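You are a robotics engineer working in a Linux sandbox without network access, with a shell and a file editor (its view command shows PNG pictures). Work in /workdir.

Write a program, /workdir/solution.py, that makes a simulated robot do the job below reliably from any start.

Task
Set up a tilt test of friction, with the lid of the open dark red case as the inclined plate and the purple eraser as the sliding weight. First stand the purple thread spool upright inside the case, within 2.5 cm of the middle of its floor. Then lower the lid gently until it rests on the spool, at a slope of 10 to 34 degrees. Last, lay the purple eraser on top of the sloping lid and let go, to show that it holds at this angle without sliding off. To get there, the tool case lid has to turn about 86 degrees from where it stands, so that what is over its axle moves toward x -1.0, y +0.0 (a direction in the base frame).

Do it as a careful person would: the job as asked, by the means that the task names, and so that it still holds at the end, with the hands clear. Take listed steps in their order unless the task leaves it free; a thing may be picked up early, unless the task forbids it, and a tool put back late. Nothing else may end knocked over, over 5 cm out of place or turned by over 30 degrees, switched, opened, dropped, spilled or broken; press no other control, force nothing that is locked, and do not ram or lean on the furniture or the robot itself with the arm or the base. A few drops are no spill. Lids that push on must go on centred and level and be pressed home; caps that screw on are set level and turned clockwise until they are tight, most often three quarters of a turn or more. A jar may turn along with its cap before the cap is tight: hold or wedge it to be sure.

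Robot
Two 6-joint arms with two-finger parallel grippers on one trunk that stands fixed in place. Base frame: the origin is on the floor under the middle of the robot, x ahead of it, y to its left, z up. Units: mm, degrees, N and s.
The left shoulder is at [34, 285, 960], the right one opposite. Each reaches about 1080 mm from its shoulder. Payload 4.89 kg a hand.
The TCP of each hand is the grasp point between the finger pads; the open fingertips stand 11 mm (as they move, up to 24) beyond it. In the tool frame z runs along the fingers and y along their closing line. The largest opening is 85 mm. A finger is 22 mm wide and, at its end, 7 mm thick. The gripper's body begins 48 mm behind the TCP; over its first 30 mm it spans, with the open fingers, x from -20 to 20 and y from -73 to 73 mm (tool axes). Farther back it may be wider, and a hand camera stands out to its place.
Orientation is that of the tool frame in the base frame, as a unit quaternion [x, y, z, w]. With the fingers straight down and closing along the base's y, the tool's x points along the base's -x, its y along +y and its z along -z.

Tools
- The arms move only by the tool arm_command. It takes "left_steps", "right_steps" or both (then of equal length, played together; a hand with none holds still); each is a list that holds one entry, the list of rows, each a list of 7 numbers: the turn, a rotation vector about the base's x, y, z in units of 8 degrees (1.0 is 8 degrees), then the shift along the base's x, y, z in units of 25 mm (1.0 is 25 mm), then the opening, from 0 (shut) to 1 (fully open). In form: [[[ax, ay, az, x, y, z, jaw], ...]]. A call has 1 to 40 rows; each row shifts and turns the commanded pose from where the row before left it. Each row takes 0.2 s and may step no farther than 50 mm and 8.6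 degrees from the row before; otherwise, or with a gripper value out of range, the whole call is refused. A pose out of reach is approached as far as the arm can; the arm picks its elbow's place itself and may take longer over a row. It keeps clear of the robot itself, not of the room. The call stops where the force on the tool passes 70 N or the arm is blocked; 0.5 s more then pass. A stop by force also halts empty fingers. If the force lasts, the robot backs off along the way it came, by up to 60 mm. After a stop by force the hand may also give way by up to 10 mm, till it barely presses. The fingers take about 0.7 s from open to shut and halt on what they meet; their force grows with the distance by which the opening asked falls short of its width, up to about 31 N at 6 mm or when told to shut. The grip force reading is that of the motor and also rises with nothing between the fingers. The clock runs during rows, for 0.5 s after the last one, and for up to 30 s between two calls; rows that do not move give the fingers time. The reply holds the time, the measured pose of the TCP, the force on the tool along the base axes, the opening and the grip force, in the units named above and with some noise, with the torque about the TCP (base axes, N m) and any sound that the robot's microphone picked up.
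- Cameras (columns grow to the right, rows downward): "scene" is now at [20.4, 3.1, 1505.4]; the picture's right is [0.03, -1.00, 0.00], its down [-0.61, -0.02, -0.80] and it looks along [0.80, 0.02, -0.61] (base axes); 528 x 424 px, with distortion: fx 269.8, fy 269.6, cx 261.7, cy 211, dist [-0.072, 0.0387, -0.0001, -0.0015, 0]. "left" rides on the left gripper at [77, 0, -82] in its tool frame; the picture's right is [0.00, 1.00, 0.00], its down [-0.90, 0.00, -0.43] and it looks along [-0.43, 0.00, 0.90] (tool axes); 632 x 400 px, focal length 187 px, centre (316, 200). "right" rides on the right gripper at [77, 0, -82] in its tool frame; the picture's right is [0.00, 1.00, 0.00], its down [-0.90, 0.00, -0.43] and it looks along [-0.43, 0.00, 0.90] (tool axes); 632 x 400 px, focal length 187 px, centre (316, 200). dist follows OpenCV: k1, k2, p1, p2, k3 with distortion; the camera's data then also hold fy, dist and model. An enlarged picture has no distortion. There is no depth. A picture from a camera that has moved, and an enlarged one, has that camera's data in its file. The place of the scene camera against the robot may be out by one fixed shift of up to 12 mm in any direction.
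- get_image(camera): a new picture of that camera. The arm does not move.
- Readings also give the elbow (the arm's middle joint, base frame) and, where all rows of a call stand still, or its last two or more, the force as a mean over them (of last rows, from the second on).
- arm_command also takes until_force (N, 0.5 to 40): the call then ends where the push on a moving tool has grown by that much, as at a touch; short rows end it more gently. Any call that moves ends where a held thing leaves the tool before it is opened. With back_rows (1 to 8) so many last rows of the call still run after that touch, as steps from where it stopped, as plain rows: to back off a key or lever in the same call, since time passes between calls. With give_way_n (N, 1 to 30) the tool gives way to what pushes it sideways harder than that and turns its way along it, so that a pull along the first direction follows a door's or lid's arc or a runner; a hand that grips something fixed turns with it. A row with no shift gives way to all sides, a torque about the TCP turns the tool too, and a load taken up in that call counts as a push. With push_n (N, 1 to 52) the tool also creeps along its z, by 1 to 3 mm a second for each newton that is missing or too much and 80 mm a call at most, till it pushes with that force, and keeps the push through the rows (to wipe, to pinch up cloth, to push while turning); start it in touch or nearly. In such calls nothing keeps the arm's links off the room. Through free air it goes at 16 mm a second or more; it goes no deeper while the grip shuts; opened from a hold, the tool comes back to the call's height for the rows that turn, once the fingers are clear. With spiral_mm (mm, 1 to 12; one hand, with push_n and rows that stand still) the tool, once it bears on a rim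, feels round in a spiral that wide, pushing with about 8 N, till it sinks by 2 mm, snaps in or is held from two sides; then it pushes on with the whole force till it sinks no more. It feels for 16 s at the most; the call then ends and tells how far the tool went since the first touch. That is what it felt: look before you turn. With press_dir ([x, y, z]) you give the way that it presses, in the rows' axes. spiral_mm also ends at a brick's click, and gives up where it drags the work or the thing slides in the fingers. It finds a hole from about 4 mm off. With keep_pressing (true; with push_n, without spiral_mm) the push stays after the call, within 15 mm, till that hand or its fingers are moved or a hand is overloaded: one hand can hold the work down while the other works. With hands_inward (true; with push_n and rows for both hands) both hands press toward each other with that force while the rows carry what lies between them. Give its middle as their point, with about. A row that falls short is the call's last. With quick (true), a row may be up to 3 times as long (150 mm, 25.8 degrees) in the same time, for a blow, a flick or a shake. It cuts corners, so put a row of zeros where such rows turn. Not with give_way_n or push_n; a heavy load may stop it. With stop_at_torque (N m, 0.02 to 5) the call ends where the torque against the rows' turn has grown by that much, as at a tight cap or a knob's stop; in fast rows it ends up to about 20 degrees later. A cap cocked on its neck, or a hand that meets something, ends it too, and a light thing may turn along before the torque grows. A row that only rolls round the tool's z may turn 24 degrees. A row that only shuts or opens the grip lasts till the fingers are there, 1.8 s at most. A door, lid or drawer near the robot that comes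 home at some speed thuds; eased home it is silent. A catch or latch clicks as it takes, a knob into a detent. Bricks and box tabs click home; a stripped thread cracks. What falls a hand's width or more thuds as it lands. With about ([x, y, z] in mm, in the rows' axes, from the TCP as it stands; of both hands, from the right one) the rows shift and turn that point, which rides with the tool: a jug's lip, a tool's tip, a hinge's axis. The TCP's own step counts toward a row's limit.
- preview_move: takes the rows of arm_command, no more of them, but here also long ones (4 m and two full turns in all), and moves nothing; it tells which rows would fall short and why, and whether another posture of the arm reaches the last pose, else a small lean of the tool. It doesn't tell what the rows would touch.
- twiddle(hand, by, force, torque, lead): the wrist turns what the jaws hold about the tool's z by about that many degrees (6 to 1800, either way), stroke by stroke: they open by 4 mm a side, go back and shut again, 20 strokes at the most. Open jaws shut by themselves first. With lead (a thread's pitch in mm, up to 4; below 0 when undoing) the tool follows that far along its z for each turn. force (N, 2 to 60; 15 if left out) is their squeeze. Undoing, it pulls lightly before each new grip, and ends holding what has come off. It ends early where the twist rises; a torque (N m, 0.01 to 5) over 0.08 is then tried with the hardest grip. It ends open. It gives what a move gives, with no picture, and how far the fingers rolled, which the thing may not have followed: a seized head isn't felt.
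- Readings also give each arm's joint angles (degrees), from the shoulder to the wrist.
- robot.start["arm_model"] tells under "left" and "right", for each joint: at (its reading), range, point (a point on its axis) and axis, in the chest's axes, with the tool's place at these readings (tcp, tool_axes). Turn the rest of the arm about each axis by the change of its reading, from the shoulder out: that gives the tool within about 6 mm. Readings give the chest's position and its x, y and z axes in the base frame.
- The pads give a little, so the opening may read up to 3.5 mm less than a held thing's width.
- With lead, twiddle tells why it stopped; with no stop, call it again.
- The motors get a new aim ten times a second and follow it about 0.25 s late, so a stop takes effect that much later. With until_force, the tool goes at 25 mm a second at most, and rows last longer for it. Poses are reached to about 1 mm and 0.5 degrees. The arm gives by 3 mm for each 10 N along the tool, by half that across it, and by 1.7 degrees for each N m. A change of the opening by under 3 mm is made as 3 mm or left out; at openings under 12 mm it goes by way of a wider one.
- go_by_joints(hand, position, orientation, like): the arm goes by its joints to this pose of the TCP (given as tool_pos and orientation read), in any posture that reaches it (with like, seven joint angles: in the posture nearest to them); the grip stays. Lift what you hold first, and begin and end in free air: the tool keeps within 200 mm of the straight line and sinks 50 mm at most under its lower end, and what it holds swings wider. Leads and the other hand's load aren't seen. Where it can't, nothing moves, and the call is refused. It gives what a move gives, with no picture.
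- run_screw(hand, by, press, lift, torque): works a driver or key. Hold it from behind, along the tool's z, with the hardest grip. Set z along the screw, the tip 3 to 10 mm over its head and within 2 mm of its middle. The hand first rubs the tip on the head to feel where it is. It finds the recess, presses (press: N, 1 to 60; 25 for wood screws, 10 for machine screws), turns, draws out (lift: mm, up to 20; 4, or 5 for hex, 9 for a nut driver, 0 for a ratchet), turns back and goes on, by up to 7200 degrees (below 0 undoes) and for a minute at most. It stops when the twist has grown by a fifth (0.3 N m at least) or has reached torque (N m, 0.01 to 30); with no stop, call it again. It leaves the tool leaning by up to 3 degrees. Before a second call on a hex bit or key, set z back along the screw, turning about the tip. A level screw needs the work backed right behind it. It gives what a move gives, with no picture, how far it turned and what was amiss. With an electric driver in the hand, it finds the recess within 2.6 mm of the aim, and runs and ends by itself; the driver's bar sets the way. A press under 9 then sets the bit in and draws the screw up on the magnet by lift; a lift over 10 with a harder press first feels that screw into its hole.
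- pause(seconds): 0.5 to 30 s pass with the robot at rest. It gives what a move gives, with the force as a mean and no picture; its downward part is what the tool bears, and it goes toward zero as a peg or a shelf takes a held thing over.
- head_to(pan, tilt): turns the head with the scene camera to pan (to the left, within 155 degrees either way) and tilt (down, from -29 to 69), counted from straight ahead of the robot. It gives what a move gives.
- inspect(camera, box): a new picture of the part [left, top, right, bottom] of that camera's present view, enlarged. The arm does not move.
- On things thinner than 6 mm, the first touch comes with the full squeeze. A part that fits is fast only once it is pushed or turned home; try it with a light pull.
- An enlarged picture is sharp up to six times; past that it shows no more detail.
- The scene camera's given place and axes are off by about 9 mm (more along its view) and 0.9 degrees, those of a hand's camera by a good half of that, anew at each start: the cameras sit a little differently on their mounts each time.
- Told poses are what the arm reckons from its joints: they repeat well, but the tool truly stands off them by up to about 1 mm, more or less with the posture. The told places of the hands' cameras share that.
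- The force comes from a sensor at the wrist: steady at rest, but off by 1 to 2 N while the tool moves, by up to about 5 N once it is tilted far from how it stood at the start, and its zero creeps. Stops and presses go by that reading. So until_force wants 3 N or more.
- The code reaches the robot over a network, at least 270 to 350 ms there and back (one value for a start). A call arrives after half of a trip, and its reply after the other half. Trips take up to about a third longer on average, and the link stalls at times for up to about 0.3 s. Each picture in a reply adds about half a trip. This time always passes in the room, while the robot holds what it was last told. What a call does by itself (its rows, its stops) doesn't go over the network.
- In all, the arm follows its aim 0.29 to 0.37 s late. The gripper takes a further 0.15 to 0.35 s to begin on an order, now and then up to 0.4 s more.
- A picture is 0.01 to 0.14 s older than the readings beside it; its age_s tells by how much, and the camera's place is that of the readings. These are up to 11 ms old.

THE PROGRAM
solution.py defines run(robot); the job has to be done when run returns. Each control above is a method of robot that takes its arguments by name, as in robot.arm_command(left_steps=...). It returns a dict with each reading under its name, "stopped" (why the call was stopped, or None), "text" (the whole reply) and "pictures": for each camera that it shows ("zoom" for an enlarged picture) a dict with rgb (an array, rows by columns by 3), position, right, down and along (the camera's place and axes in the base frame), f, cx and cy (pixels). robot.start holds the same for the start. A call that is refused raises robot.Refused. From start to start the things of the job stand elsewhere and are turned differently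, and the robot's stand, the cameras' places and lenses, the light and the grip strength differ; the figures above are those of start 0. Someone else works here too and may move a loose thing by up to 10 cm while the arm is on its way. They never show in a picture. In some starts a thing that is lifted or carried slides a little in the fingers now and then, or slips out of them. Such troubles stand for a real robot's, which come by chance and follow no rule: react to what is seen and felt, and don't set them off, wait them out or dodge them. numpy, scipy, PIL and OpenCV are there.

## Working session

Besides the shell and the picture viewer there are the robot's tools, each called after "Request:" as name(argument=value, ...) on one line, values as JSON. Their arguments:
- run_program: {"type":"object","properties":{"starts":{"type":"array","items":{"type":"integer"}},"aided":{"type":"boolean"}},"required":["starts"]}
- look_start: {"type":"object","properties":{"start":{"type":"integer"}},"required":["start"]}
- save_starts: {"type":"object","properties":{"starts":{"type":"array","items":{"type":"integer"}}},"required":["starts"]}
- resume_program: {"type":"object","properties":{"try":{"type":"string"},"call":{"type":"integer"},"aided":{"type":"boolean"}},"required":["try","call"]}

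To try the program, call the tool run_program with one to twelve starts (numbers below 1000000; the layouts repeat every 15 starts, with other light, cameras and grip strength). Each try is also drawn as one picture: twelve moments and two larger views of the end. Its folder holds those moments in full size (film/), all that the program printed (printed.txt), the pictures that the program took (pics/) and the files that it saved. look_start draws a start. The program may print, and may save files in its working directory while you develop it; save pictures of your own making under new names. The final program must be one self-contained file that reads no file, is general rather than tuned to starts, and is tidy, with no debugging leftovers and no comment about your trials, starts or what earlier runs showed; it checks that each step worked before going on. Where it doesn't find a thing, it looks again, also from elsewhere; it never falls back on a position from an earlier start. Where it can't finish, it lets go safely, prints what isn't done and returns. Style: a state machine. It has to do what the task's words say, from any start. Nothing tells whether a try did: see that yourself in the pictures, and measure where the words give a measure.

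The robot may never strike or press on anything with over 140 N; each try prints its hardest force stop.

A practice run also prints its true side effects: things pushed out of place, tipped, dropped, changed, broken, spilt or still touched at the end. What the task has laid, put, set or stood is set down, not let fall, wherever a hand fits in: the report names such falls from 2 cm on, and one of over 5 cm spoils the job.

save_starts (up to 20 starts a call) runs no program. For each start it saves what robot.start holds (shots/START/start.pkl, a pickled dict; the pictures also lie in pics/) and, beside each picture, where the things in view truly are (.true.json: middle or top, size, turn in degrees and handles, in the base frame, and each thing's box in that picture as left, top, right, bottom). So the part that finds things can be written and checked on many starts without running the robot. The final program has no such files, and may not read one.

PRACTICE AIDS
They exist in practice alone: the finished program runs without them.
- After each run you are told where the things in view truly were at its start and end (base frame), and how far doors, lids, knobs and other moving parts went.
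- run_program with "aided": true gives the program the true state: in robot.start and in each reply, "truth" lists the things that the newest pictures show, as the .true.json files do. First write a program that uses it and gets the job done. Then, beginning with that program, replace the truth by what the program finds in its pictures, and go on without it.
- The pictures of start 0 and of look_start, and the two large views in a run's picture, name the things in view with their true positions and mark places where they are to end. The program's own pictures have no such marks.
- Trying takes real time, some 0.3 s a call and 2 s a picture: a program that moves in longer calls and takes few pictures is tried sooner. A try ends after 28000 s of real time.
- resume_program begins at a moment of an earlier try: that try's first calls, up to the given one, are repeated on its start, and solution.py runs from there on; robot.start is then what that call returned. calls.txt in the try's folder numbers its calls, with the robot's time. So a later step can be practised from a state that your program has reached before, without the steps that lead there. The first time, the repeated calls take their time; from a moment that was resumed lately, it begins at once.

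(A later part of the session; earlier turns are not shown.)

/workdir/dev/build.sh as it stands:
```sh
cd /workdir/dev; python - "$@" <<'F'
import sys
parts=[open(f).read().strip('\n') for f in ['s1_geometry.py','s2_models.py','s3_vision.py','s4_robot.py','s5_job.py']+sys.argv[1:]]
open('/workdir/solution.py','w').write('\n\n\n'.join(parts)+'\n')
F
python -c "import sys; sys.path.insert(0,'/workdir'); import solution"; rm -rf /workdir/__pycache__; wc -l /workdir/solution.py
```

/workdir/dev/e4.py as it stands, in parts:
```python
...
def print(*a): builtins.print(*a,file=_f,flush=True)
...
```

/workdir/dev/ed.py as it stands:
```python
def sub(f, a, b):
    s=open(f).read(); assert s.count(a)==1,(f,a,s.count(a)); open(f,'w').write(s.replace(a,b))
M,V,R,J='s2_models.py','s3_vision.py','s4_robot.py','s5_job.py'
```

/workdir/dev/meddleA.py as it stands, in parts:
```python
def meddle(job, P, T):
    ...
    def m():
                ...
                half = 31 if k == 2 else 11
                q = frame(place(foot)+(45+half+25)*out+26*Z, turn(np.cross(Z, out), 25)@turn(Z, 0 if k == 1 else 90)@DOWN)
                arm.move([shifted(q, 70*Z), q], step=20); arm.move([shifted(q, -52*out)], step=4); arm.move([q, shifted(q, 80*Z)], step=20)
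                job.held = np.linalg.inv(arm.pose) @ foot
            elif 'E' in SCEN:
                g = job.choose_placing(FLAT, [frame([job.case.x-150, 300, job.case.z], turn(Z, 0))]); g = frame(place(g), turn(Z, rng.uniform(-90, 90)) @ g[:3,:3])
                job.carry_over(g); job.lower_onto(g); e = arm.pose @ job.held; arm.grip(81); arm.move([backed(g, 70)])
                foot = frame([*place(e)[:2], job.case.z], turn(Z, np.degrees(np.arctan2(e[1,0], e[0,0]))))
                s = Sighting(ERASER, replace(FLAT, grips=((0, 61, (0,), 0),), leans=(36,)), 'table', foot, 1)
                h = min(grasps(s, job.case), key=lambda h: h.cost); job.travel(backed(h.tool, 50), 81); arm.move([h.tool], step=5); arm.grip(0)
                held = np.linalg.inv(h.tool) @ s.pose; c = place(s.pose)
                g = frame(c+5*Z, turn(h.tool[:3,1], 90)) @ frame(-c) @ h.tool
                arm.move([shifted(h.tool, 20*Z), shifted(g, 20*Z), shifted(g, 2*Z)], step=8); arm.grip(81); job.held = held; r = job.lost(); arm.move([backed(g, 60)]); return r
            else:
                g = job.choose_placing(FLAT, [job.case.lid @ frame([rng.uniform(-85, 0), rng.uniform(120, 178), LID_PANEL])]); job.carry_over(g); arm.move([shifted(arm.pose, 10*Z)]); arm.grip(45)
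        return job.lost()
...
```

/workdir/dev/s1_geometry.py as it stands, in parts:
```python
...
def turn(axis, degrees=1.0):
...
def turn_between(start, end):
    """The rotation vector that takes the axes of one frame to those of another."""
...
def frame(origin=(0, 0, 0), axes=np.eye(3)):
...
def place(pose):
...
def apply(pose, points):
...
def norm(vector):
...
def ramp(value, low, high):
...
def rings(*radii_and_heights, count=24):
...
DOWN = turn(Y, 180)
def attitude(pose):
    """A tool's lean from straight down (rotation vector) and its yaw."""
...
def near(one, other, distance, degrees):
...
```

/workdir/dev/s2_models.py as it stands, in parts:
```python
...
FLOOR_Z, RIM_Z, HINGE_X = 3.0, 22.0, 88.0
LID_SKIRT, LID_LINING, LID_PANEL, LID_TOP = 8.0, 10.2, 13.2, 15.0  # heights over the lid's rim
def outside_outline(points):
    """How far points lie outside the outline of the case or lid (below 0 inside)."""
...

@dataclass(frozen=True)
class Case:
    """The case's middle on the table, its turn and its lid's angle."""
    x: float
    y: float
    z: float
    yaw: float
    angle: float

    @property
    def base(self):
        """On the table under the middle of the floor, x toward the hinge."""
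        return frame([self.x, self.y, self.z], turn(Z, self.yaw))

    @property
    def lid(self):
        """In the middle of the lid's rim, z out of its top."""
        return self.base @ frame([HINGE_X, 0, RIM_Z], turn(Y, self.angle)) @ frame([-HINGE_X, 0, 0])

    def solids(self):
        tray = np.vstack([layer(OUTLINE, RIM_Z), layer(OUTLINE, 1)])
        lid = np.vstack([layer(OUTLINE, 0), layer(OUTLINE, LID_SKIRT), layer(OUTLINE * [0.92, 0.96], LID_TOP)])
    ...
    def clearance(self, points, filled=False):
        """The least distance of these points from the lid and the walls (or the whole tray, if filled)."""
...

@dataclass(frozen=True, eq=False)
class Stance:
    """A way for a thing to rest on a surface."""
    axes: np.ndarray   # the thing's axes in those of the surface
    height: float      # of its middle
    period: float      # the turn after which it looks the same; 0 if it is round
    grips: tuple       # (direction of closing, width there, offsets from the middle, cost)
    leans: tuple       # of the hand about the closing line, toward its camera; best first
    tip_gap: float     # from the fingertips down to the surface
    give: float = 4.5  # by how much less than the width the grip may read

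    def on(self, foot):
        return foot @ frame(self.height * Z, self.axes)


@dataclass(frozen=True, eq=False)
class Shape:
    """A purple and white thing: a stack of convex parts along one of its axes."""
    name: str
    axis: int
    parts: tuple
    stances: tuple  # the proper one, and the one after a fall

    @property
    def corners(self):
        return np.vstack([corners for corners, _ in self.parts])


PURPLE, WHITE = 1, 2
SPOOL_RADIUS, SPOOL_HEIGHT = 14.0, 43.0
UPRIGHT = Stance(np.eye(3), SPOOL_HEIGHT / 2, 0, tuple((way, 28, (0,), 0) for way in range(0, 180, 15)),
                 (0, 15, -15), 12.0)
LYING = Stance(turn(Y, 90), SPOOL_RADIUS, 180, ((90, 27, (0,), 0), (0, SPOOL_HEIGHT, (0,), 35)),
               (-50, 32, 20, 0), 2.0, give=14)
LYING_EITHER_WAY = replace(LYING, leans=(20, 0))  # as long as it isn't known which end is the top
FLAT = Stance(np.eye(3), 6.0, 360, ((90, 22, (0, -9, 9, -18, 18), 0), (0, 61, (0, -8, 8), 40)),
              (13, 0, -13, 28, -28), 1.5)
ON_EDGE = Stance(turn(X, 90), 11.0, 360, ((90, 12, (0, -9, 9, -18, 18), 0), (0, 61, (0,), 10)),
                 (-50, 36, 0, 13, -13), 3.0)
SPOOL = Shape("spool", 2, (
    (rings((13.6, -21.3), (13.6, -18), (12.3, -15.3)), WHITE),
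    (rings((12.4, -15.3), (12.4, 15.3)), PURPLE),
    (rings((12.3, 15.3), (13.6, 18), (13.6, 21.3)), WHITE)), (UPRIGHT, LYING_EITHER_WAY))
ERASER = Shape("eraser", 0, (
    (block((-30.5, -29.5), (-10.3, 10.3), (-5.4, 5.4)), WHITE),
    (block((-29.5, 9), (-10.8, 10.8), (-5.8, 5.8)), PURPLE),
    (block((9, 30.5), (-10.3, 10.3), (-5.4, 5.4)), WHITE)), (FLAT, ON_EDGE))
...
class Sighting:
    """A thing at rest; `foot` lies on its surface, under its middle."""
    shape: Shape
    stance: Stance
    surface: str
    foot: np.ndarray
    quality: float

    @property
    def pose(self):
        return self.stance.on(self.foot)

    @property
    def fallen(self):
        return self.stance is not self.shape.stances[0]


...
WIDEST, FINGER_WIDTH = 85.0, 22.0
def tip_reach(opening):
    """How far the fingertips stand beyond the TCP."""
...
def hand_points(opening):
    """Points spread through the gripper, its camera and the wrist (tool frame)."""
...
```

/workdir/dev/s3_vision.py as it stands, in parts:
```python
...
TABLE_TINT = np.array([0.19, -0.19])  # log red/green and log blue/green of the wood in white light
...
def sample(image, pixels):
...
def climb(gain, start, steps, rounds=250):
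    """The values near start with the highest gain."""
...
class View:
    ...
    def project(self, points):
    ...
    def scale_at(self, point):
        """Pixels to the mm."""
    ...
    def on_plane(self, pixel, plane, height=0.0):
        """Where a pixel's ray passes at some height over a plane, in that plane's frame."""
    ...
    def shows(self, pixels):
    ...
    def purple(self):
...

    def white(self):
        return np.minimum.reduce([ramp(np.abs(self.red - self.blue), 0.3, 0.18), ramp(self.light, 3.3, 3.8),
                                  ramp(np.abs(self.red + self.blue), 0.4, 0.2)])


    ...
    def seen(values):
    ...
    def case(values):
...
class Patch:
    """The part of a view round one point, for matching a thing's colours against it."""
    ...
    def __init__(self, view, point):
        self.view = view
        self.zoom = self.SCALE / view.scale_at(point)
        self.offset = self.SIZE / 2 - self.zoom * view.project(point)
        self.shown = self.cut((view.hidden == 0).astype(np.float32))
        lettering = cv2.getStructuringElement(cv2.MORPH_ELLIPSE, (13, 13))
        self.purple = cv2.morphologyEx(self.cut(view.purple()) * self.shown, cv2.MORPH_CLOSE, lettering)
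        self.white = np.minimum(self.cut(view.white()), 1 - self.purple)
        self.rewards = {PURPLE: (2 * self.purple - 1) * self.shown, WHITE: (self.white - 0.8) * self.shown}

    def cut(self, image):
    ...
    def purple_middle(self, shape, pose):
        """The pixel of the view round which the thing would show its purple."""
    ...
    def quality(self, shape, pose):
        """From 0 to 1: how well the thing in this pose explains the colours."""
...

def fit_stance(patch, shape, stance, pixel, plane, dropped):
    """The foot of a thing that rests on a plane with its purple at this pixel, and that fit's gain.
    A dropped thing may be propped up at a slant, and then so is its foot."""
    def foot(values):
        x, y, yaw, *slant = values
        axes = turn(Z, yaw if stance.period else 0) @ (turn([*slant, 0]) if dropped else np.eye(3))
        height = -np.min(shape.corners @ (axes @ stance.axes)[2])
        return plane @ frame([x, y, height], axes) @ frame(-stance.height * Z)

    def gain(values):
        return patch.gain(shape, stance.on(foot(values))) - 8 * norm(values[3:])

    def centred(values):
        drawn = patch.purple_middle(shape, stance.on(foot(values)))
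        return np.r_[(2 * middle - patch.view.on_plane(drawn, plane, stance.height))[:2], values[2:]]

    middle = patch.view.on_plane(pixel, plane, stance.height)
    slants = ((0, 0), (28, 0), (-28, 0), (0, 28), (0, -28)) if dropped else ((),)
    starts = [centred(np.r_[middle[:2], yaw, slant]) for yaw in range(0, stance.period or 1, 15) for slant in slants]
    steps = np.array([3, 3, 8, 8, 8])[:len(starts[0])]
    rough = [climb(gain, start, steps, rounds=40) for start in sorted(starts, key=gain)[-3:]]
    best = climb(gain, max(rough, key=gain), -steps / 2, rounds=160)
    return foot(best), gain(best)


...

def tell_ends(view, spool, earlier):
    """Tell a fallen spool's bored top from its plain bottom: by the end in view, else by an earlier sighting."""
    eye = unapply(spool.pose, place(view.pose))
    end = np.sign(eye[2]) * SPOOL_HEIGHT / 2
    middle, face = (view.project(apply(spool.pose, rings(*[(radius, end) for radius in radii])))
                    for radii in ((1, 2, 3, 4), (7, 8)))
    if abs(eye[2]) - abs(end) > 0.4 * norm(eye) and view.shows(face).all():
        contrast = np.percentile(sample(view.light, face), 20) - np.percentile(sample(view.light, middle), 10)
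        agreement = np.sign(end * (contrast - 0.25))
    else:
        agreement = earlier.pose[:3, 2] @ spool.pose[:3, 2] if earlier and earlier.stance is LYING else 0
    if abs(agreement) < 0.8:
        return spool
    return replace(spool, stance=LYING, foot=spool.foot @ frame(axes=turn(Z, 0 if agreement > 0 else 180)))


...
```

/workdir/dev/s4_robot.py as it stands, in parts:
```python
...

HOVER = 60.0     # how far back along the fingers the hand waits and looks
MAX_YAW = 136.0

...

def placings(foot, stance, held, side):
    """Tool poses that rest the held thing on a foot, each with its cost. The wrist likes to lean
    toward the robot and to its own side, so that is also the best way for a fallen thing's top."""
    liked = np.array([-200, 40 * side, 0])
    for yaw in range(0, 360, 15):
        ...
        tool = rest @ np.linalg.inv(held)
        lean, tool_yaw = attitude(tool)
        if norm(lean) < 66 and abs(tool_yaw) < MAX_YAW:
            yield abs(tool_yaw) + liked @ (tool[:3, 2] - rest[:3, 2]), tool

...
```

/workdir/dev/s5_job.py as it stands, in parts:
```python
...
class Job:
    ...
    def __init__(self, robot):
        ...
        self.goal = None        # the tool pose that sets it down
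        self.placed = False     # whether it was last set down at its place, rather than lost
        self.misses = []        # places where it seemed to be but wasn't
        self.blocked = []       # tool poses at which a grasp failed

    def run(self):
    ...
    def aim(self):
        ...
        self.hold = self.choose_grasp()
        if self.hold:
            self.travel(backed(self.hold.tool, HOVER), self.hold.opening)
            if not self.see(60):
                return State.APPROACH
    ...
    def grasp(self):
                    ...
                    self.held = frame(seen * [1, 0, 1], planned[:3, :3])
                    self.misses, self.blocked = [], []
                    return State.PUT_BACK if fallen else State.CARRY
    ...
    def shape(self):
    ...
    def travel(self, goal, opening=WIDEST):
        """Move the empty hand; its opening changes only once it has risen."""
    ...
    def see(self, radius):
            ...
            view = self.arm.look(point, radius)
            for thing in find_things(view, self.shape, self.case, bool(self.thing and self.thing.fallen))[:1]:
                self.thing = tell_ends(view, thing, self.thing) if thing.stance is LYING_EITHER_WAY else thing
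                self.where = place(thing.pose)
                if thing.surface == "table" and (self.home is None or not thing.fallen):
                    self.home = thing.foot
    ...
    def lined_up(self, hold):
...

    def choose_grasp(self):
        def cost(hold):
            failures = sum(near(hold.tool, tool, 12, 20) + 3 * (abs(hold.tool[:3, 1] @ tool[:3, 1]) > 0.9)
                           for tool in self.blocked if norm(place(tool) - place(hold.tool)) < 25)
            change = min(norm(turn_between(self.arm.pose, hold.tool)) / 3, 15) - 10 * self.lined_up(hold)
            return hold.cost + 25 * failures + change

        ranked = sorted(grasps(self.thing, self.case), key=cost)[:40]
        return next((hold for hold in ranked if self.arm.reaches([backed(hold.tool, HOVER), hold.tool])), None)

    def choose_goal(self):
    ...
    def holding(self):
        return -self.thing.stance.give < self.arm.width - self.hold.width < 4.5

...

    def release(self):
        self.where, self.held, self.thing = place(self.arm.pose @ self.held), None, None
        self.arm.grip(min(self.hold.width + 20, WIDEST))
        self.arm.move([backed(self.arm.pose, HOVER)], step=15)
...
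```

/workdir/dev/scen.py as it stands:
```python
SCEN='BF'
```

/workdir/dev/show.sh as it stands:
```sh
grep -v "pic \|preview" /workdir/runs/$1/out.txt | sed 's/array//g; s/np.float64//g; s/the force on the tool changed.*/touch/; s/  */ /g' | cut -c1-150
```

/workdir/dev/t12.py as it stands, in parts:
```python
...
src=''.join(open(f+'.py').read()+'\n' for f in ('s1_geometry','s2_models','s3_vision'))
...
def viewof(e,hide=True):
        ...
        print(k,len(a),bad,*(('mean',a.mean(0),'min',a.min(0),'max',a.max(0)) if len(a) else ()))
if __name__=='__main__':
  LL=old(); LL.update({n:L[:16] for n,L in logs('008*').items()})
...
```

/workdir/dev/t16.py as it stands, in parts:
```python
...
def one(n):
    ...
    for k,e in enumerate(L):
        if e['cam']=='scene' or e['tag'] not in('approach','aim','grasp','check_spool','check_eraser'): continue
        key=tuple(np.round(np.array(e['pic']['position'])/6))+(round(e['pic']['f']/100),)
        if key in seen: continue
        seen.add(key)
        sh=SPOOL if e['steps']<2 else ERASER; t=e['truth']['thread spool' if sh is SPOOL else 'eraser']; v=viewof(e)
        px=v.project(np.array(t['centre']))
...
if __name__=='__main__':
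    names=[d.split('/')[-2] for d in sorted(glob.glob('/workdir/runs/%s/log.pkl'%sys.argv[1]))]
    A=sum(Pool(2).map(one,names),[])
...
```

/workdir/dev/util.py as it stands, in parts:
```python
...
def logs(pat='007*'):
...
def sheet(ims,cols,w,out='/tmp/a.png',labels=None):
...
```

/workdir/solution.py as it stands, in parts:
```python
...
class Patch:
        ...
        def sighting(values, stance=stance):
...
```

View /tmp/a.png

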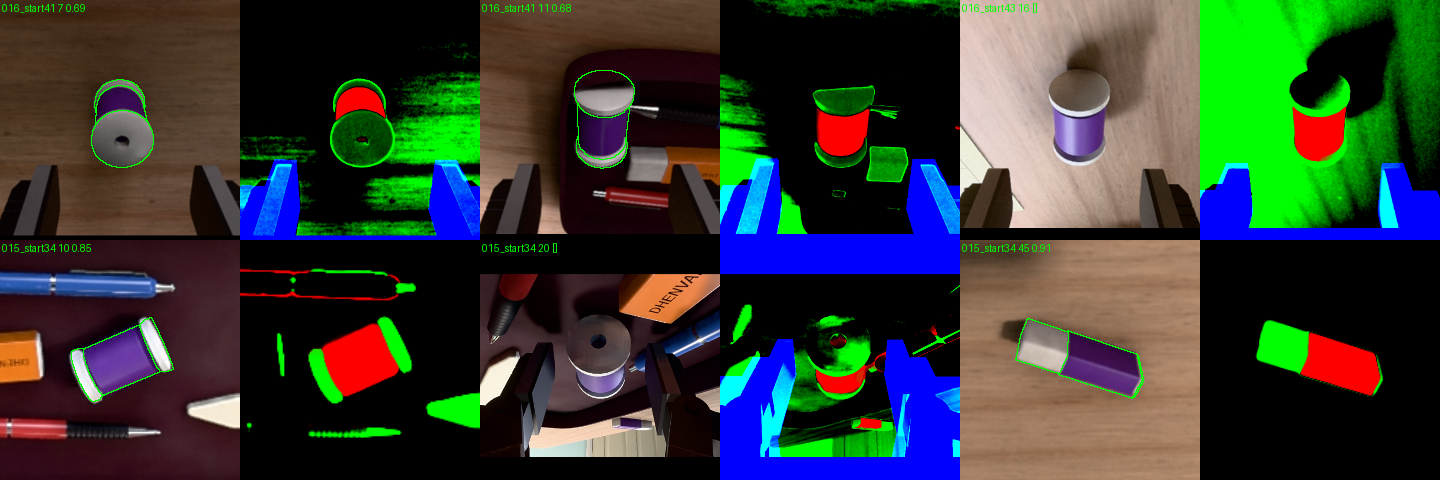

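```bash
cd /workdir/dev; python - <<'F'
from ed import *
s=open(V).read(); a=s.index('def fit_stance'); b=s.index('def tell_ends')
s=s[:a]+'''def fit_stance(patch, shape, stance, slanted, pixel, plane):
    """The foot of a thing that rests on a plane with its purple at this pixel, and that fit's gain.
    If the thing is propped up at a slant, then so is its foot."""
    def foot(values):
        x, y, yaw, *slant = values
        axes = turn(Z, yaw if stance.period else 0) @ (turn([*slant, 0]) if slanted else np.eye(3))
        height = -np.min(shape.corners @ (axes @ stance.axes)[2])
        return plane @ frame([x, y, height], axes) @ frame(-stance.height * Z)

    def gain(values):
        return patch.gain(shape, stance.on(foot(values))) - 6 * norm(values[3:])

    def centred(values):
        drawn = patch.purple_middle(shape, stance.on(foot(values)))
        return np.r_[(2 * middle - patch.view.on_plane(drawn, plane, stance.height))[:2], values[2:]]

    middle = patch.view.on_plane(pixel, plane, stance.height)
    slants = [(28, 0), (-28, 0), (0, 28), (0, -28)] if slanted else [()]
    starts = [centred(np.r_[middle[:2], yaw, slant]) for yaw in range(0, stance.period or 1, 15) for slant in slants]
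    steps = np.array([3, 3, 8, 8, 8] if slanted else [3, 3, 8])
    rough = [climb(gain, start, steps, rounds=40) for start in sorted(starts, key=gain)[-3:]]
    best = climb(gain, max(rough, key=gain), -steps / 2, rounds=160)
    return foot(best), gain(best)


def surface_at(view, pixel, case):
    """The name and frame of the surface that a small thing at this pixel rests on."""
    if case.angle < 45 and outside_outline(view.on_plane(pixel, case.lid, LID_PANEL + 8)) < 0:
        return "lid", case.lid @ frame(LID_PANEL * Z)
    if outside_outline(view.on_plane(pixel, case.base, RIM_Z)) < 0:
        return "floor", case.base @ frame(FLOOR_Z * Z)
    return "table", case.base


def fit_resting(view, shape, pixel, case, earlier=None, dropped=False):
    """The best way for the thing to rest with its purple at this pixel; only a dropped one may slant.
    Where the view leaves it open, the thing rests as it did earlier, or else in its proper stance."""
    surface, plane = surface_at(view, pixel, case)
    patch, fits = Patch(view, apply(plane, view.on_plane(pixel, plane, 12))), []
    expected = (earlier.fallen, earlier.slanted) if earlier else (False, False)
    for stance, slanted in itertools.product(shape.stances, {False, dropped}):
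        foot, gain = fit_stance(patch, shape, stance, slanted, pixel, plane)
        thing = Sighting(shape, stance, slanted, surface, foot, patch.quality(shape, stance.on(foot)))
        if not slanted or foot[:3, 2] @ plane[:3, 2] < np.cos(np.radians(13)):
            fits.append((gain + 0.25 * abs(gain) * ((thing.fallen, slanted) == expected), thing))
    return max(fits, key=lambda fit: fit[0])[1]


def find_things(view, shape, case, earlier=None, dropped=False):
    """Sightings of this shape within the arms' part of the table, best first."""
    mask = ((view.purple() > 0.5) & (view.hidden == 0)).astype(np.uint8)
    _, _, stats, centres = cv2.connectedComponentsWithStats(cv2.morphologyEx(mask, cv2.MORPH_CLOSE, np.ones((3, 3))))
    found = []
    for index in 1 + np.argsort(-stats[1:, cv2.CC_STAT_AREA])[:8]:
        _, plane = surface_at(view, centres[index], case)
        point = apply(plane, view.on_plane(centres[index], plane, 12))
        area = stats[index, cv2.CC_STAT_AREA] / view.scale_at(point) ** 2
        if not (60 < area < 3500 and 300 < point[0] < case.x + 180 and abs(point[1]) < 750):
            continue
        thing = fit_resting(view, shape, centres[index], case, earlier, dropped)
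        rival = fit_resting(view, ERASER if shape is SPOOL else SPOOL, centres[index], case)
        if thing.quality > max(0.45, rival.quality - 0.03):
            found.append(thing)
    return sorted(found, key=lambda sighting: -sighting.quality)


'''+s[b:]
open(V,'w').write(s)
sub(V,'''    def white(self):
        return np.minimum.reduce([ramp(np.abs(self.red - self.blue), 0.3, 0.18), ramp(self.light, 3.3, 3.8),
                                  ramp(np.abs(self.red + self.blue), 0.4, 0.2)])
''','''    def white(self, ground):
        """What is pale, and less warm in colour than the ground at these points."""
        warmth = self.red - self.blue
        limit = np.clip(np.median(sample(warmth, self.project(ground))) - 0.1, 0.08, 0.3)
        return np.minimum.reduce([ramp(warmth, limit, limit - 0.12), ramp(warmth, -0.7, -0.5),
                                  ramp(self.light, 3.3, 3.8), ramp(np.abs(self.red + self.blue), 0.4, 0.2)])
''')
sub(V,'self.cut(view.white())','self.cut(view.white(point + rings((40, 0), (55, 0))))')
sub(V,'WHITE: (self.white - 0.8) * self.shown','WHITE: 0.5 * (self.white - 0.7) * self.shown')
sub(M,'''    stance: Stance
    surface''','''    stance: Stance
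    slanted: bool
    surface''')
sub(M,'''"""A thing at rest; `foot` lies on its surface, under its middle."""''','''"""A thing at rest; `foot` is the frame in the middle of its underside."""''')
sub(J,'find_things(view, self.shape, self.case, bool(self.thing and self.thing.fallen))','find_things(view, self.shape, self.case, self.thing, self.dropped)')
sub(J,'''if thing.surface == "table" and (self.home is None or not thing.fallen):''','''if self.home is None or (thing.surface == "table" and not thing.fallen and not self.dropped):''')
sub(J,'''        self.placed = False     # whether it was last set down at its place, rather than lost
''','''        self.placed = False     # whether it was last set down at its place
        self.dropped = False    # whether it last left the fingers by itself
''')
sub(J,'''    def release(self):
        self.where, self.held, self.thing = place(self.arm.pose @ self.held), None, None
''','''    def part_with_thing(self, dropped):
        self.where, self.dropped = place(self.arm.pose @ self.held), dropped
        self.held = self.thing = None

    def release(self):
        self.part_with_thing(dropped=False)
''')
sub(J,'''        self.where, self.held, self.thing = place(self.arm.pose @ self.held), None, None
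''','''        self.part_with_thing(dropped=True)
''')
F
cat > t17.py <<'F'
from t12 import *
import t12
from multiprocessing import Pool
cv2.setNumThreads(1)
def spoil(e,rng,amt):
    e=dict(e); e['pic']=dict(e['pic']); x=np.log(e['pic']['rgb'].astype('float32')+6); s=np.exp(rng.uniform(-.25,.25)*amt)
    g=x[...,1:2]; e['pic']['rgb']=np.clip(np.exp(g+(x-g)*s+rng.uniform(-.3,.2)*amt)-6,0,255)
    e['cast']=(np.array(e['cast'])+TABLE_TINT)*s-TABLE_TINT+rng.uniform(-.04,.04)*amt*np.array([1,-1]); return e
def one(a):
    n,W,amt=a; G={}; exec(src.replace('0.5 * (self.white - 0.7)',W),vars(t12)); ft=t12.find_things
    L=logs(n)[n]; out=[]; seen=set(); rng=np.random.default_rng(len(L))
    for k,e in enumerate(L):
        if e['tag'] not in('find','approach','aim','grasp','check_spool','check_eraser') or e['held'] is not None: continue
        key=tuple(np.round(np.array(e['pic']['position'])/12))+(round(e['pic']['f']/100),round(e['pic']['cx']/30))
        if key in seen: continue
        seen.add(key); e=spoil(e,rng,amt)
        sh=t12.SPOOL if e['steps']<2 else t12.ERASER; t=e['truth']['thread spool' if e['steps']<2 else 'eraser']; v=t12.viewof(e)
        px=v.project(np.array(t['centre']))
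        if not v.shows(px[None])[0]: continue
        dr=20<t['tilt']<160; kind=('scene' if e['cam']=='scene' else 'fallen' if dr else 'normal')
        class E: fallen=dr and e['tag']!='approach'; slanted=False
        F=ft(v,sh,t12.Case(*e['case']),E,dr)
        if not F: out.append((n,k,e['tag'],sh.name,kind,t['tilt'],99,99,0)); continue
        tilt=np.degrees(np.arccos(min(1,abs(F[0].pose[2,2])))); tt=min(t['tilt'],180-t['tilt'])
        out.append((n,k,e['tag'],sh.name,kind,t['tilt'],round(float(norm(place(F[0].pose)-t['centre'])),1),round(float(tilt-tt)),round(F[0].quality,2)))
    return out
if __name__=='__main__':
  names=[d.split('/')[-2] for d in sorted(glob.glob('/workdir/runs/%s/log.pkl'%sys.argv[1]))]
  for W in sys.argv[3:]:
    A=sum(Pool(2).map(one,[(n,W,float(sys.argv[2])) for n in names]),[]); print(W)
    for kind in ('scene','normal','fallen'):
        for nm in ('spool','eraser'):
            B=[a for a in A if a[4]==kind and a[3]==nm]; E=np.array([a[6:] for a in B])
            if not B: continue
            bad=[a for a in B if (a[6]>60 if kind=='scene' else a[6]>6 or abs(a[7])>12)]
            print(' ',kind,nm,len(B),'pos',np.percentile(E[:,0],[50,90]),'q5 %.2f'%np.percentile(E[:,2],5),'bad',len(bad),' '.join('%s:%d%s(e%s dt%s)'%(a[0].replace('_start','/')[1:],a[1],a[2][:3],*a[6:8]) for a in bad)[:330])
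F
time OMP_NUM_THREADS=1 python t17.py '01[0456]*' 1 '1.0*(self.white-0.8)' '0.5*(self.white-0.7)' '0.3*(self.white-0.6)'
```

```text
1.0*(self.white-0.8)
  scene spool 21 pos [15.  39.9] q5 0.87 bad 0 
  scene eraser 31 pos [20.8 43.7] q5 0.80 bad 0 
  normal spool 106 pos [1.4 2.5] q5 0.78 bad 0 
  normal eraser 93 pos [1.6 2.7] q5 0.88 bad 0 
  fallen spool 103 pos [1.7 3.5] q5 0.00 bad 10 15/34:20gra(e99 dt99) 15/34:21gra(e99 dt99) 16/32:12gra(e99 dt99) 16/32:13gra(e99 dt99) 16/40:11aim(e12.6 dt29) 16/43:13gra(e8.5 dt0) 16/43:14gra(e8.6 dt0) 16/44:23aim(e99 dt99) 16/44:24gra(e99 dt99) 16/44:25gra(e99 dt99)
  fallen eraser 9 pos [2.8 4.2] q5 0.87 bad 0 
0.5*(self.white-0.7)
  scene spool 21 pos [15.1 40. ] q5 0.87 bad 0 
  scene eraser 31 pos [20.5 44.9] q5 0.80 bad 0 
  normal spool 106 pos [1.4 2.5] q5 0.78 bad 0 
  normal eraser 93 pos [1.6 2.6] q5 0.88 bad 0 
  fallen spool 103 pos [1.7 7.7] q5 0.06 bad 11 15/34:20gra(e99 dt99) 15/34:21gra(e99 dt99) 16/32:12gra(e99 dt99) 16/40:11aim(e12.4 dt29) 16/40:17aim(e12.3 dt29) 16/40:22aim(e12.6 dt29) 16/40:35aim(e13.0 dt29) 16/43:13gra(e8.6 dt0) 16/43:14gra(e99 dt99) 16/44:24gra(e99 dt99) 16/44:25gra(e99 dt99)
  fallen eraser 9 pos [3.1 5.1] q5 0.82 bad 1 15/34:45app(e5.5 dt-90)
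0.3*(self.white-0.6)
  scene spool 21 pos [15. 40.] q5 0.87 bad 0 
  scene eraser 31 pos [20.6 44.7] q5 0.80 bad 0 
  normal spool 106 pos [1.4 2.5] q5 0.78 bad 0 
  normal eraser 93 pos [1.6 2.6] q5 0.88 bad 0 
  fallen spool 103 pos [1.7 3.6] q5 0.60 bad 9 15/34:21gra(e99 dt99) 16/40:11aim(e12.3 dt29) 16/40:17aim(e12.3 dt29) 16/40:22aim(e12.4 dt29) 16/40:35aim(e12.9 dt29) 16/43:13gra(e8.7 dt0) 16/43:14gra(e99 dt99) 16/44:24gra(e99 dt99) 16/44:25gra(e99 dt99)
  fallen eraser 9 pos [3.1 5.2] q5 0.82 bad 1 15/34:45app(e5.9 dt-90)
real	2m14.436s
user	3m48.202s
sys	0m1.851s
```

```bash
cd /workdir/dev; python - <<'F'
from ed import *
sub(V,'0.5 * (self.white - 0.7)','(self.white - 0.8)')
s=open(M).read(); a=s.index('@dataclass(frozen=True, eq=False)\nclass Stance'); b=s.index('    def on(self')
s=s[:a]+'''@dataclass(frozen=True)
class Grip:
    """A kind of grasp, in the frame of a thing's foot."""
    way: float             # the direction of closing
    width: float           # of the thing between the pads
    tip_gap: float         # from the fingertips down to the surface
    leans: tuple           # of the hand about the closing line, toward its camera; best first
    cost: float = 0.0
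    offsets: tuple = (0,)  # from the thing's middle, along the pads
    give: float = 4.5      # by how much less than the width the opening may read


@dataclass(frozen=True, eq=False)
class Stance:
    """A way for a thing to rest on a surface."""
    axes: np.ndarray  # the thing's axes in those of its foot
    height: float     # of its middle
    period: float     # the turn after which it looks the same; 0 if it is round
    grips: tuple

'''+s[b:]
a=s.index('UPRIGHT = Stance'); b=s.index('SPOOL = Shape')
s=s[:a]+'''UPRIGHT = Stance(np.eye(3), SPOOL_HEIGHT / 2, 0, tuple(
    Grip(way, 28, gap, (0, 15, -15), cost) for way in range(0, 180, 15) for gap, cost in ((12, 0), (25, 50))))
LYING = Stance(turn(Y, 90), SPOOL_RADIUS, 180, (
    Grip(90, 27, 2, (-50, 32), give=14),
    Grip(90, 27, 2, (20, 0), 80, give=14),
    Grip(0, SPOOL_HEIGHT, 11, (0, 20), 120),
    Grip(0, SPOOL_HEIGHT, 20.5, (0,), 150)))
LYING_EITHER_WAY = replace(LYING, grips=LYING.grips[1:])  # as long as it isn't known which end is the top
FLAT = Stance(np.eye(3), 6.0, 360, (
    Grip(90, 22, 1.5, (13, 0, -13, 28, -28), 0, (0, -9, 9, -18, 18)),
    Grip(0, 61, 1.5, (0, -13, 13, -28, 28), 45, (0, -8, 8))))
ON_EDGE = Stance(turn(X, 90), 11.0, 360, (
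    Grip(0, 61, 3, (-50, 36)),
    Grip(90, 12, 4, (0, 13, -13), 80, (0, -9, 9, -18, 18)),
    Grip(0, 61, 4, (0, -13, 13), 110, (0, -6, 6))))
'''+s[b:]
open(M,'w').write(s)
s=open(R).read(); a=s.index('@dataclass(frozen=True, eq=False)\nclass Grasp'); b=s.index('def placings')
s=s[:a]+'''@dataclass(frozen=True, eq=False)
class Grasp:
    tool: np.ndarray
    grip: Grip
    opening: float  # to come down with
    cost: float


def wrist_strain(tool):
    """The size of the tool's yaw; infinite where the wrist shouldn't go."""
    lean, yaw = attitude(tool)
    return abs(yaw) if norm(lean) < MAX_LEAN and abs(yaw) < MAX_YAW else np.inf


def grasps(thing, case):
    """The ways to take a thing without meeting the case. A hand that leans far toward
    a fallen thing's top can set it right; a steep one can only bring it into a better place."""
    for grip, spare in itertools.product(thing.stance.grips, (20, 9)):
        swept = np.vstack([hand_points(grip.width + spare) - back * Z for back in (0, 20, 40)])
        for flip, lean, offset in itertools.product((-90, 90), grip.leans, grip.offsets):
            slant = np.radians(lean)
            height = grip.tip_gap + tip_reach(grip.width) * np.cos(slant) + FINGER_WIDTH / 2 * abs(np.sin(slant))
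            tcp = [offset - (height - thing.stance.height) * np.tan(slant), 0, height]
            tool = thing.foot @ frame(axes=turn(Z, grip.way + flip)) @ frame(tcp, turn(Y, -lean) @ DOWN)
            strain = wrist_strain(tool)
            if strain == np.inf or (abs(lean) > 30 and tool[:3, 2] @ thing.pose[:3, 2] > 0):
                continue
            room = np.inf if thing.surface == "lid" else case.clearance(apply(tool, swept))
            if room > 0:
                awkward = strain / 3 + 10 * grip.leans.index(lean) + abs(offset) - spare + 8 * max(0, 8 - room)
                yield Grasp(tool, grip, grip.width + spare, grip.cost + awkward)


'''+s[b:]
open(R,'w').write(s)
sub(R,'''        lean, tool_yaw = attitude(tool)
        if norm(lean) < 66 and abs(tool_yaw) < MAX_YAW:
            yield abs(tool_yaw) + liked''','''        if wrist_strain(tool) < np.inf:
            yield wrist_strain(tool) + liked''')
sub(R,'''HOVER = 60.0     # how far back along the fingers the hand waits and looks
MAX_YAW = 136.0''','''HOVER = 60.0  # how far back along the fingers the hand waits and looks
MAX_LEAN, MAX_YAW = 66.0, 136.0''')
sub(J,'-self.thing.stance.give < self.arm.width - self.hold.width < 4.5','-self.hold.grip.give < self.arm.width - self.hold.grip.width < 4.5')
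sub(J,'self.hold.width + 20','self.hold.grip.width + 20')
sub(J,'''        self.blocked = []       # tool poses at which a grasp failed
''','''        self.aims = []          # tool poses of the grasps aimed at
        self.blocked = []       # and of those that failed
''')
sub(J,'self.misses, self.blocked = [], []','self.misses, self.aims, self.blocked = [], [], []')
sub(J,'''        if self.hold:
            self.travel(''','''        if self.hold:
            self.aims.append(self.hold.tool)
            self.travel(''')
s=open(J).read(); a=s.index('    def choose_grasp'); b=s.index('        ranked = sorted(grasps')
s=s[:a]+'''    def choose_grasp(self):
        """The best grasp in reach, shunning what has failed or has been aimed at again and again."""
        def cost(hold):
            failures = sum(near(hold.tool, tool, 12, 20) + 3 * (abs(hold.tool[:3, 1] @ tool[:3, 1]) > 0.9)
                           for tool in self.blocked if norm(place(tool) - place(hold.tool)) < 25)
            repeats = max(0, sum(near(hold.tool, tool, 12, 12) for tool in self.aims) - 1)
            change = min(norm(turn_between(self.arm.pose, hold.tool)) / 3, 15) + 25 * repeats
            return hold.cost + 25 * failures + (-10 if self.lined_up(hold) else change)

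'''+s[b:]
open(J,'w').write(s)
sub('meddleA.py',"replace(FLAT, grips=((0, 61, (0,), 0),), leans=(36,)), 'table'","replace(FLAT, grips=(Grip(0, 61, 1.5, (36,)),)), False, 'table'")
F
echo "SCEN='F'" > scen.py; bash build.sh tracing.py meddleA.py scen.py
cat > sum.sh <<'F'
for d in /workdir/runs/$1_*; do echo -n "${d##*_start}: "; grep '!!\|Error' $d/out.txt | grep -v 'MEDDLE\|back [0-9]' | uniq -c | sed 's/!! //; s/  */ /g; s/slipped out of the fingers/slip/; s/the //' | tr '\n' ';' | cut -c1-400; done
F
```

```text
1335 /workdir/solution.py
```

Request:
run_program(starts=[40,41,43,46,47], aided=true)

```text
start 40: the program ran to its end; ended at 244 s after 128 calls; force stops 0; side effects: none; picture: runs/017_start40/film.png
truly, at the start (base frame, mm): thread spool middle [689.0, -265.0, 781.0], turned 82.0 degrees; tool case top [828.0, -1.0, 763.0], turned -90.0 degrees; tool case lid middle [954.0, -1.0, 864.0], turned to 108.0 degrees (shut 0.0, open 108.0); eraser middle [681.0, 162.0, 766.0], turned -127.0 degrees
truly, at the end (base frame, mm): thread spool middle [836.0, -16.0, 784.0], turned -83.0 degrees; tool case top [828.0, -1.0, 763.0], turned -90.0 degrees; tool case lid middle [830.0, -1.0, 810.0], turned to 11.6 degrees (shut 0.0, open 108.0); eraser middle [833.0, -2.0, 818.0], turned 180.0 degrees
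truly, parts that move: tool case lid turns from 0 (shut) to 108 (open) degrees: 108 at the start, 11.5 to 108 on the way, 11.6 at the end; glue gun switch turns from -12 (shut) to 12 (open) degrees: -12 at the start, -12 to -12 on the way, -12 at the end; glue gun trigger turns from 0 (shut) to 20 (open) degrees: -0 at the start, -0 to -0 on the way, -0 at the end; album cover turns from 0 (shut) to 255 (open) degrees: 24.8 at the start, 24.8 to 24.8 on the way, 24.8 at the end; striped album page turns from 0 (shut) to 255 (open) degrees: 9.2 at the start, 9.2 to 9.2 on the way, 9.2 at the end; dotted album page turns from 0 (shut) to 255 (open) degrees: 2.8 at the start, 2.8 to 2.8 on the way, 2.8 at the end; large tulle bow knot turns from 0 (shut) to 188 (open) degrees: 0 at the start, 0 to 0 on the way, 0 at the end; small tulle bow knot turns from 0 (shut) to 188 (open) degrees: 0 at the start, 0 to 0 on the way, 0 at the end
Done: the eraser holds on the lid at 12 degrees.

start 41: the program ran to its end; ended at 268 s after 234 calls; force stops 0; side effects: thread spool tipped; case pen a was pushed out of place; tool case was pushed out of place; case eraser was pushed out of place; picture: runs/017_start41/film.png
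truly, at the start (base frame, mm): thread spool middle [567.0, -258.0, 781.0], turned 85.0 degrees; tool case top [728.0, -1.0, 763.0], turned -90.0 degrees; tool case lid middle [854.0, -1.0, 864.0], turned to 108.0 degrees (shut 0.0, open 108.0); eraser middle [630.0, 212.0, 766.0], turned -173.0 degrees; pen middle [685.0, -82.0, 768.0], turned -92.0 degrees; eraser middle [723.0, -107.0, 769.0], turned -85.0 degrees
truly, at the end (base frame, mm): thread spool middle [551.0, -255.0, 777.0], turned 99.0 degrees; tool case top [645.0, -223.0, 764.0], turned -170.0 degrees; tool case lid middle [666.0, -348.0, 865.0], turned to 108.0 degrees (shut 0.0, open 108.0); eraser middle [630.0, 212.0, 766.0], turned -173.0 degrees; eraser middle [554.0, -297.0, 769.0], turned -173.0 degrees; pen middle [572.0, -312.0, 767.0], turned 7.0 degrees; pen middle [586.0, -279.0, 768.0], turned 178.0 degrees; tool case middle [646.0, -225.0, 773.0], turned -170.0 degrees; large tulle bow middle [894.0, -425.0, 956.0], its own corners [[885.0, -482.0, 946.0], [892.0, -413.0, 978.0], [890.0, -396.0, 923.0], [900.0, -372.0, 932.0]], 32% lying open; bone folder middle [735.0, -279.0, 767.0], turned -170.0 degrees; small tulle bow middle [883.0, -515.0, 969.0], its own corners [[877.0, -491.0, 995.0], [877.0, -511.0, 998.0], [874.0, -535.0, 994.0], [878.0, -480.0, 987.0]], 23% lying open
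truly, parts that move: tool case lid turns from 0 (shut) to 108 (open) degrees: 108 at the start, 108 to 108 on the way, 108 at the end; glue gun switch turns from -12 (shut) to 12 (open) degrees: -12 at the start, -12 to -12 on the way, -12 at the end; album cover turns from 0 (shut) to 255 (open) degrees: 24.8 at the start, 24.8 to 25.2 on the way, 25.2 at the end; striped album page turns from 0 (shut) to 255 (open) degrees: 9.2 at the start, 8.4 to 9.2 on the way, 8.4 at the end; flowered album page turns from 0 (shut) to 255 (open) degrees: 9.6 at the start, 9.5 to 9.6 on the way, 9.5 at the end; large tulle bow knot turns from 0 (shut) to 188 (open) degrees: 0 at the start, 0 to 0 on the way, 0 at the end; dotted album page turns from 0 (shut) to 255 (open) degrees: 2.8 at the start, 2.2 to 2.8 on the way, 2.2 at the end
Not done: stand the spool in the case; lower the lid onto the spool; lay the eraser on the lid.

start 43: the program ran to its end; ended at 379 s after 228 calls; force stops 0; side effects: none; picture: runs/017_start43/film.png
truly, at the start (base frame, mm): thread spool middle [657.0, -356.0, 781.0], turned 18.0 degrees; tool case top [728.0, -51.0, 763.0], turned -90.0 degrees; tool case lid middle [854.0, -51.0, 864.0], turned to 108.0 degrees (shut 0.0, open 108.0); eraser middle [707.0, 256.0, 766.0], turned 28.0 degrees; large tulle bow middle [894.0, -475.0, 956.0], its own corners [[885.0, -533.0, 947.0], [893.0, -463.0, 978.0], [890.0, -446.0, 924.0], [900.0, -422.0, 932.0]], 33% lying open; pen middle [685.0, -132.0, 768.0], turned -92.0 degrees; eraser middle [723.0, -157.0, 769.0], turned -85.0 degrees; bone folder middle [758.0, 26.0, 766.0], turned -92.0 degrees; tool case middle [730.0, -50.0, 773.0], turned -90.0 degrees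; pen middle [768.0, -132.0, 768.0], turned 88.0 degrees; small tulle bow middle [883.0, -565.0, 969.0], its own corners [[877.0, -541.0, 995.0], [878.0, -561.0, 999.0], [874.0, -586.0, 995.0], [879.0, -530.0, 987.0]], 23% lying open
truly, at the end (base frame, mm): thread spool middle [736.0, -65.0, 784.0], turned 24.0 degrees; tool case top [728.0, -51.0, 763.0], turned -90.0 degrees; tool case lid middle [730.0, -51.0, 810.0], turned to 11.5 degrees (shut 0.0, open 108.0); eraser middle [734.0, -51.0, 818.0], turned 0.0 degrees; large tulle bow middle [894.0, -475.0, 956.0], its own corners [[885.0, -533.0, 947.0], [893.0, -463.0, 978.0], [890.0, -446.0, 924.0], [900.0, -422.0, 932.0]], 33% lying open; small tulle bow middle [883.0, -565.0, 969.0], its own corners [[877.0, -541.0, 995.0], [878.0, -561.0, 999.0], [874.0, -586.0, 995.0], [879.0, -530.0, 987.0]], 23% lying open; powdered tag middle [788.0, 415.0, 761.0], turned -4.0 degrees; eraser middle [723.0, -157.0, 769.0], turned -85.0 degrees; glue gun switch middle [805.0, 580.0, 857.0], turned to -12.0 degrees (shut -12.0, open 12.0); pen middle [681.0, -129.0, 767.0], turned -101.0 degrees; window frame middle [804.0, 255.0, 761.0], turned -93.0 degrees; album cover middle [879.0, -520.0, 860.0], turned to 24.8 degrees (shut 0.0, open 255.0)
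truly, parts that move: tool case lid turns from 0 (shut) to 108 (open) degrees: 108 at the start, 11.4 to 108 on the way, 11.5 at the end; glue gun switch turns from -12 (shut) to 12 (open) degrees: -12 at the start, -12 to -12 on the way, -12 at the end; album cover turns from 0 (shut) to 255 (open) degrees: 24.8 at the start, 24.8 to 24.8 on the way, 24.8 at the end; striped album page turns from 0 (shut) to 255 (open) degrees: 9.2 at the start, 9.2 to 9.2 on the way, 9.2 at the end; flowered album page turns from 0 (shut) to 255 (open) degrees: 9.6 at the start, 9.6 to 9.6 on the way, 9.6 at the end; dotted album page turns from 0 (shut) to 255 (open) degrees: 2.8 at the start, 2.8 to 2.8 on the way, 2.8 at the end; large tulle bow knot turns from 0 (shut) to 188 (open) degrees: 0 at the start, 0 to 0 on the way, 0 at the end; desk lamp head turns from 0 (shut) to 50 (open) degrees: 0 at the start, 0 to 0 on the way, 0 at the end
Done: the eraser holds on the lid at 11 degrees.

start 46: the program ran to its end; ended at 234 s after 129 calls; force stops 0; side effects: none; picture: runs/017_start46/film.png
truly, at the start (base frame, mm): thread spool middle [665.0, -245.0, 781.0], turned -86.0 degrees; tool case top [778.0, -1.0, 763.0], turned -90.0 degrees; tool case lid middle [904.0, -1.0, 864.0], turned to 108.0 degrees (shut 0.0, open 108.0); eraser middle [646.0, 260.0, 766.0], turned 115.0 degrees; pen middle [735.0, -82.0, 768.0], turned -92.0 degrees
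truly, at the end (base frame, mm): thread spool middle [788.0, -15.0, 784.0], turned 99.0 degrees; tool case top [778.0, -1.0, 763.0], turned -90.0 degrees; tool case lid middle [781.0, -1.0, 811.0], turned to 11.9 degrees (shut 0.0, open 108.0); eraser middle [784.0, -1.0, 819.0], turned -180.0 degrees
truly, parts that move: tool case lid turns from 0 (shut) to 108 (open) degrees: 108 at the start, 11.8 to 108 on the way, 11.9 at the end; glue gun switch turns from -12 (shut) to 12 (open) degrees: -12 at the start, -12 to -12 on the way, -12 at the end; album cover turns from 0 (shut) to 255 (open) degrees: 24.8 at the start, 24.8 to 24.8 on the way, 24.8 at the end; striped album page turns from 0 (shut) to 255 (open) degrees: 9.2 at the start, 9.2 to 9.2 on the way, 9.2 at the end; flowered album page turns from 0 (shut) to 255 (open) degrees: 9.6 at the start, 9.6 to 9.6 on the way, 9.6 at the end; dotted album page turns from 0 (shut) to 255 (open) degrees: 2.8 at the start, 2.8 to 2.8 on the way, 2.8 at the end; desk lamp head turns from 0 (shut) to 50 (open) degrees: 0 at the start, 0 to 0 on the way, 0 at the end; glue gun trigger turns from 0 (shut) to 20 (open) degrees: -0 at the start, -0 to -0 on the way, -0 at the end
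Done: the eraser holds on the lid at 12 degrees.

start 47: the program ran to its end; ended at 234 s after 127 calls; force stops 0; side effects: none; picture: runs/017_start47/film.png
truly, at the start (base frame, mm): thread spool middle [646.0, -266.0, 781.0], turned 34.0 degrees; tool case top [778.0, -1.0, 763.0], turned -90.0 degrees; tool case lid middle [904.0, -1.0, 864.0], turned to 108.0 degrees (shut 0.0, open 108.0); eraser middle [731.0, 287.0, 766.0], turned -11.0 degrees
truly, at the end (base frame, mm): thread spool middle [786.0, -15.0, 784.0], turned 17.0 degrees; tool case top [778.0, -1.0, 763.0], turned -90.0 degrees; tool case lid middle [780.0, -1.0, 810.0], turned to 11.5 degrees (shut 0.0, open 108.0); eraser middle [785.0, 1.0, 818.0], turned 0.0 degrees
truly, parts that move: tool case lid turns from 0 (shut) to 108 (open) degrees: 108 at the start, 11.5 to 108 on the way, 11.5 at the end; glue gun switch turns from -12 (shut) to 12 (open) degrees: -12 at the start, -12 to -12 on the way, -12 at the end; album cover turns from 0 (shut) to 255 (open) degrees: 24.8 at the start, 24.8 to 24.8 on the way, 24.8 at the end; striped album page turns from 0 (shut) to 255 (open) degrees: 9.2 at the start, 9.2 to 9.2 on the way, 9.2 at the end; flowered album page turns from 0 (shut) to 255 (open) degrees: 9.6 at the start, 9.6 to 9.6 on the way, 9.6 at the end; dotted album page turns from 0 (shut) to 255 (open) degrees: 2.8 at the start, 2.8 to 2.8 on the way, 2.8 at the end; desk lamp head turns from 0 (shut) to 50 (open) degrees: 0 at the start, 0 to 0 on the way, 0 at the end; punch lever turns from 0 (shut) to 32 (open) degrees: -0 at the start, -0 to -0 on the way, -0 at the end
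Done: the eraser holds on the lid at 11 degrees.
```

```bash
cd /workdir; bash dev/sum.sh 017; bash dev/show.sh 017_start41 > /tmp/o; n=$(grep -n 'slipped' /tmp/o | head -1| cut -d: -f1); sed -n "$((n+1)),+24p" /tmp/o; echo ...; bash dev/show.sh 017_start43 | grep -A3 -B1 PUT_BACK | head -40; cd dev; python -c "
from util import *
LL=logs('017_start41'); I=[];N=[]
for s,L in LL.items():
  n=[i for i,e in enumerate(L) if e['cam']!='scene' and i>9][:6]
  I+=[(255*(L[k]['pic']['rgb']/255.)**.6).astype('uint8') for k in n]; N+=[s[-2:]+' %d '%k+L[k]['tag'] for k in n]
sheet(I,3,400,labels=N)"
```

```text
40:  1 spool slip; 1 eraser slip;
41:  1 spool slip; 1 PUT_BACK has been tried too often;
43:  1 spool slip; 1 spool wasn't caught; 1 spool slip; 1 eraser slip;
46:  1 spool slip; 1 eraser slip;
47:  1 spool slip; 1 eraser slip;
APPROACH
 right 7 t 48.2 [600.2, -132.9, 955.2] F [0.2, 0.1, -0.3] w 84.8 
 find_things ([(([652.4, -19.6, 784.4]), 'floor', 1, 68, 0.82)], ([653.0, -19.0, 785.0], -6.0, 119, None))
 tell_ends (True, ([ 0.3, 0.8, -0.5]))
AIM
 right 16 t 53.4 [668.5, 12.3, 847.3] F [0.0, -1.5, -1.1] w 46.7 
 find_things ([(([652.1, -18.8, 783.3]), 'floor', 1, 69, 0.89)], ([653.0, -19.0, 785.0], -6.0, 119, None))
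 tell_ends (True, ([ 0.3, 0.8, -0.4]))
AIM
 right 4 t 57.3 [670.1, 7.1, 848.2] F [0.0, -0.4, -1.1] w 46.7 
 find_things ([(([652.3, -18.7, 783.5]), 'floor', 1, 69, 0.88)], ([653.0, -19.0, 785.0], -6.0, 119, None))
 tell_ends (True, ([ 0.3, 0.8, -0.4]))
AIM
 right 6 t 61.5 [654.2, -12.9, 858.5] F [0.1, 0.3, -0.5] w 46.7 
 find_things ([(([652.8, -18.3, 784.2]), 'floor', 1, 69, 0.89)], ([653.0, -19.0, 785.0], -6.0, 119, None))
 tell_ends (True, ([ 0.3, 0.8, -0.5]))
AIM
 right 5 t 64.9 [648.8, -4.0, 857.8] F [0.1, -0.5, -0.7] w 46.7 
 find_things ([(([652.7, -18.2, 784. ]), 'floor', 1, 69, 0.88)], ([653.0, -19.0, 785.0], -6.0, 119, None))
 tell_ends (True, ([ 0.3, 0.8, -0.5]))
AIM
 right 31 t 74.8 [670.6, 9.4, 846.7] F [0.0, -0.9, -1.0] w 46.7 
 find_things ([(([651.9, -19.6, 786.1]), 'floor', 1, 70, 0.83)], ([653.0, -19.0, 785.0], -6.0, 119, None))
 tell_ends (True, ([ 0.3, 0.7, -0.6]))
AIM
...
 right 2 t 158.6 [683.1, -162.7, 795.3] F [0.2, -0.1, 0.2] w 45.6 
PUT_BACK
 right 17 t 163.3 [657.6, -357.8, 816.7] F [0.1, -0.7, 0.0] w 45.2 
 fit_held (([-3.5, -0.5, 19.3]), (-0.0), ([ 658.2, -354.3, 797.4]), ([657.0, -358.0, 802.0], 155.0, 82, None))
 right 3 t 165.8 [657.5, -359.4, 803.0] F [-0.3, -0.3, -0.8] w 45.2 
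--
 right 2 t 196.8 [654.3, -362.8, 788.4] F [0.2, -1.1, 2.0] w 16.8 
PUT_BACK
 right 26 t 199.6 [652.6, -364.0, 823.0] F [-0.1, -0.3, 0.4] w 0.0 stopped in row 9 (right hand): the held thing left the tool; the commanded pose is 
 !! the spool slipped out of the fingers
APPROACH
--
 right 2 t 215.5 [666.5, -349.0, 788.2] F [0.6, -1.6, 2.2] w 16.4 
PUT_BACK
 right 25 t 221.8 [648.4, -367.8, 816.7] F [-1.6, -0.7, 2.2] w 16.4 
 fit_held None
 right 4 t 224.4 [648.0, -365.7, 799.3] F [-1.8, 0.2, 1.3] w 16.4 
```

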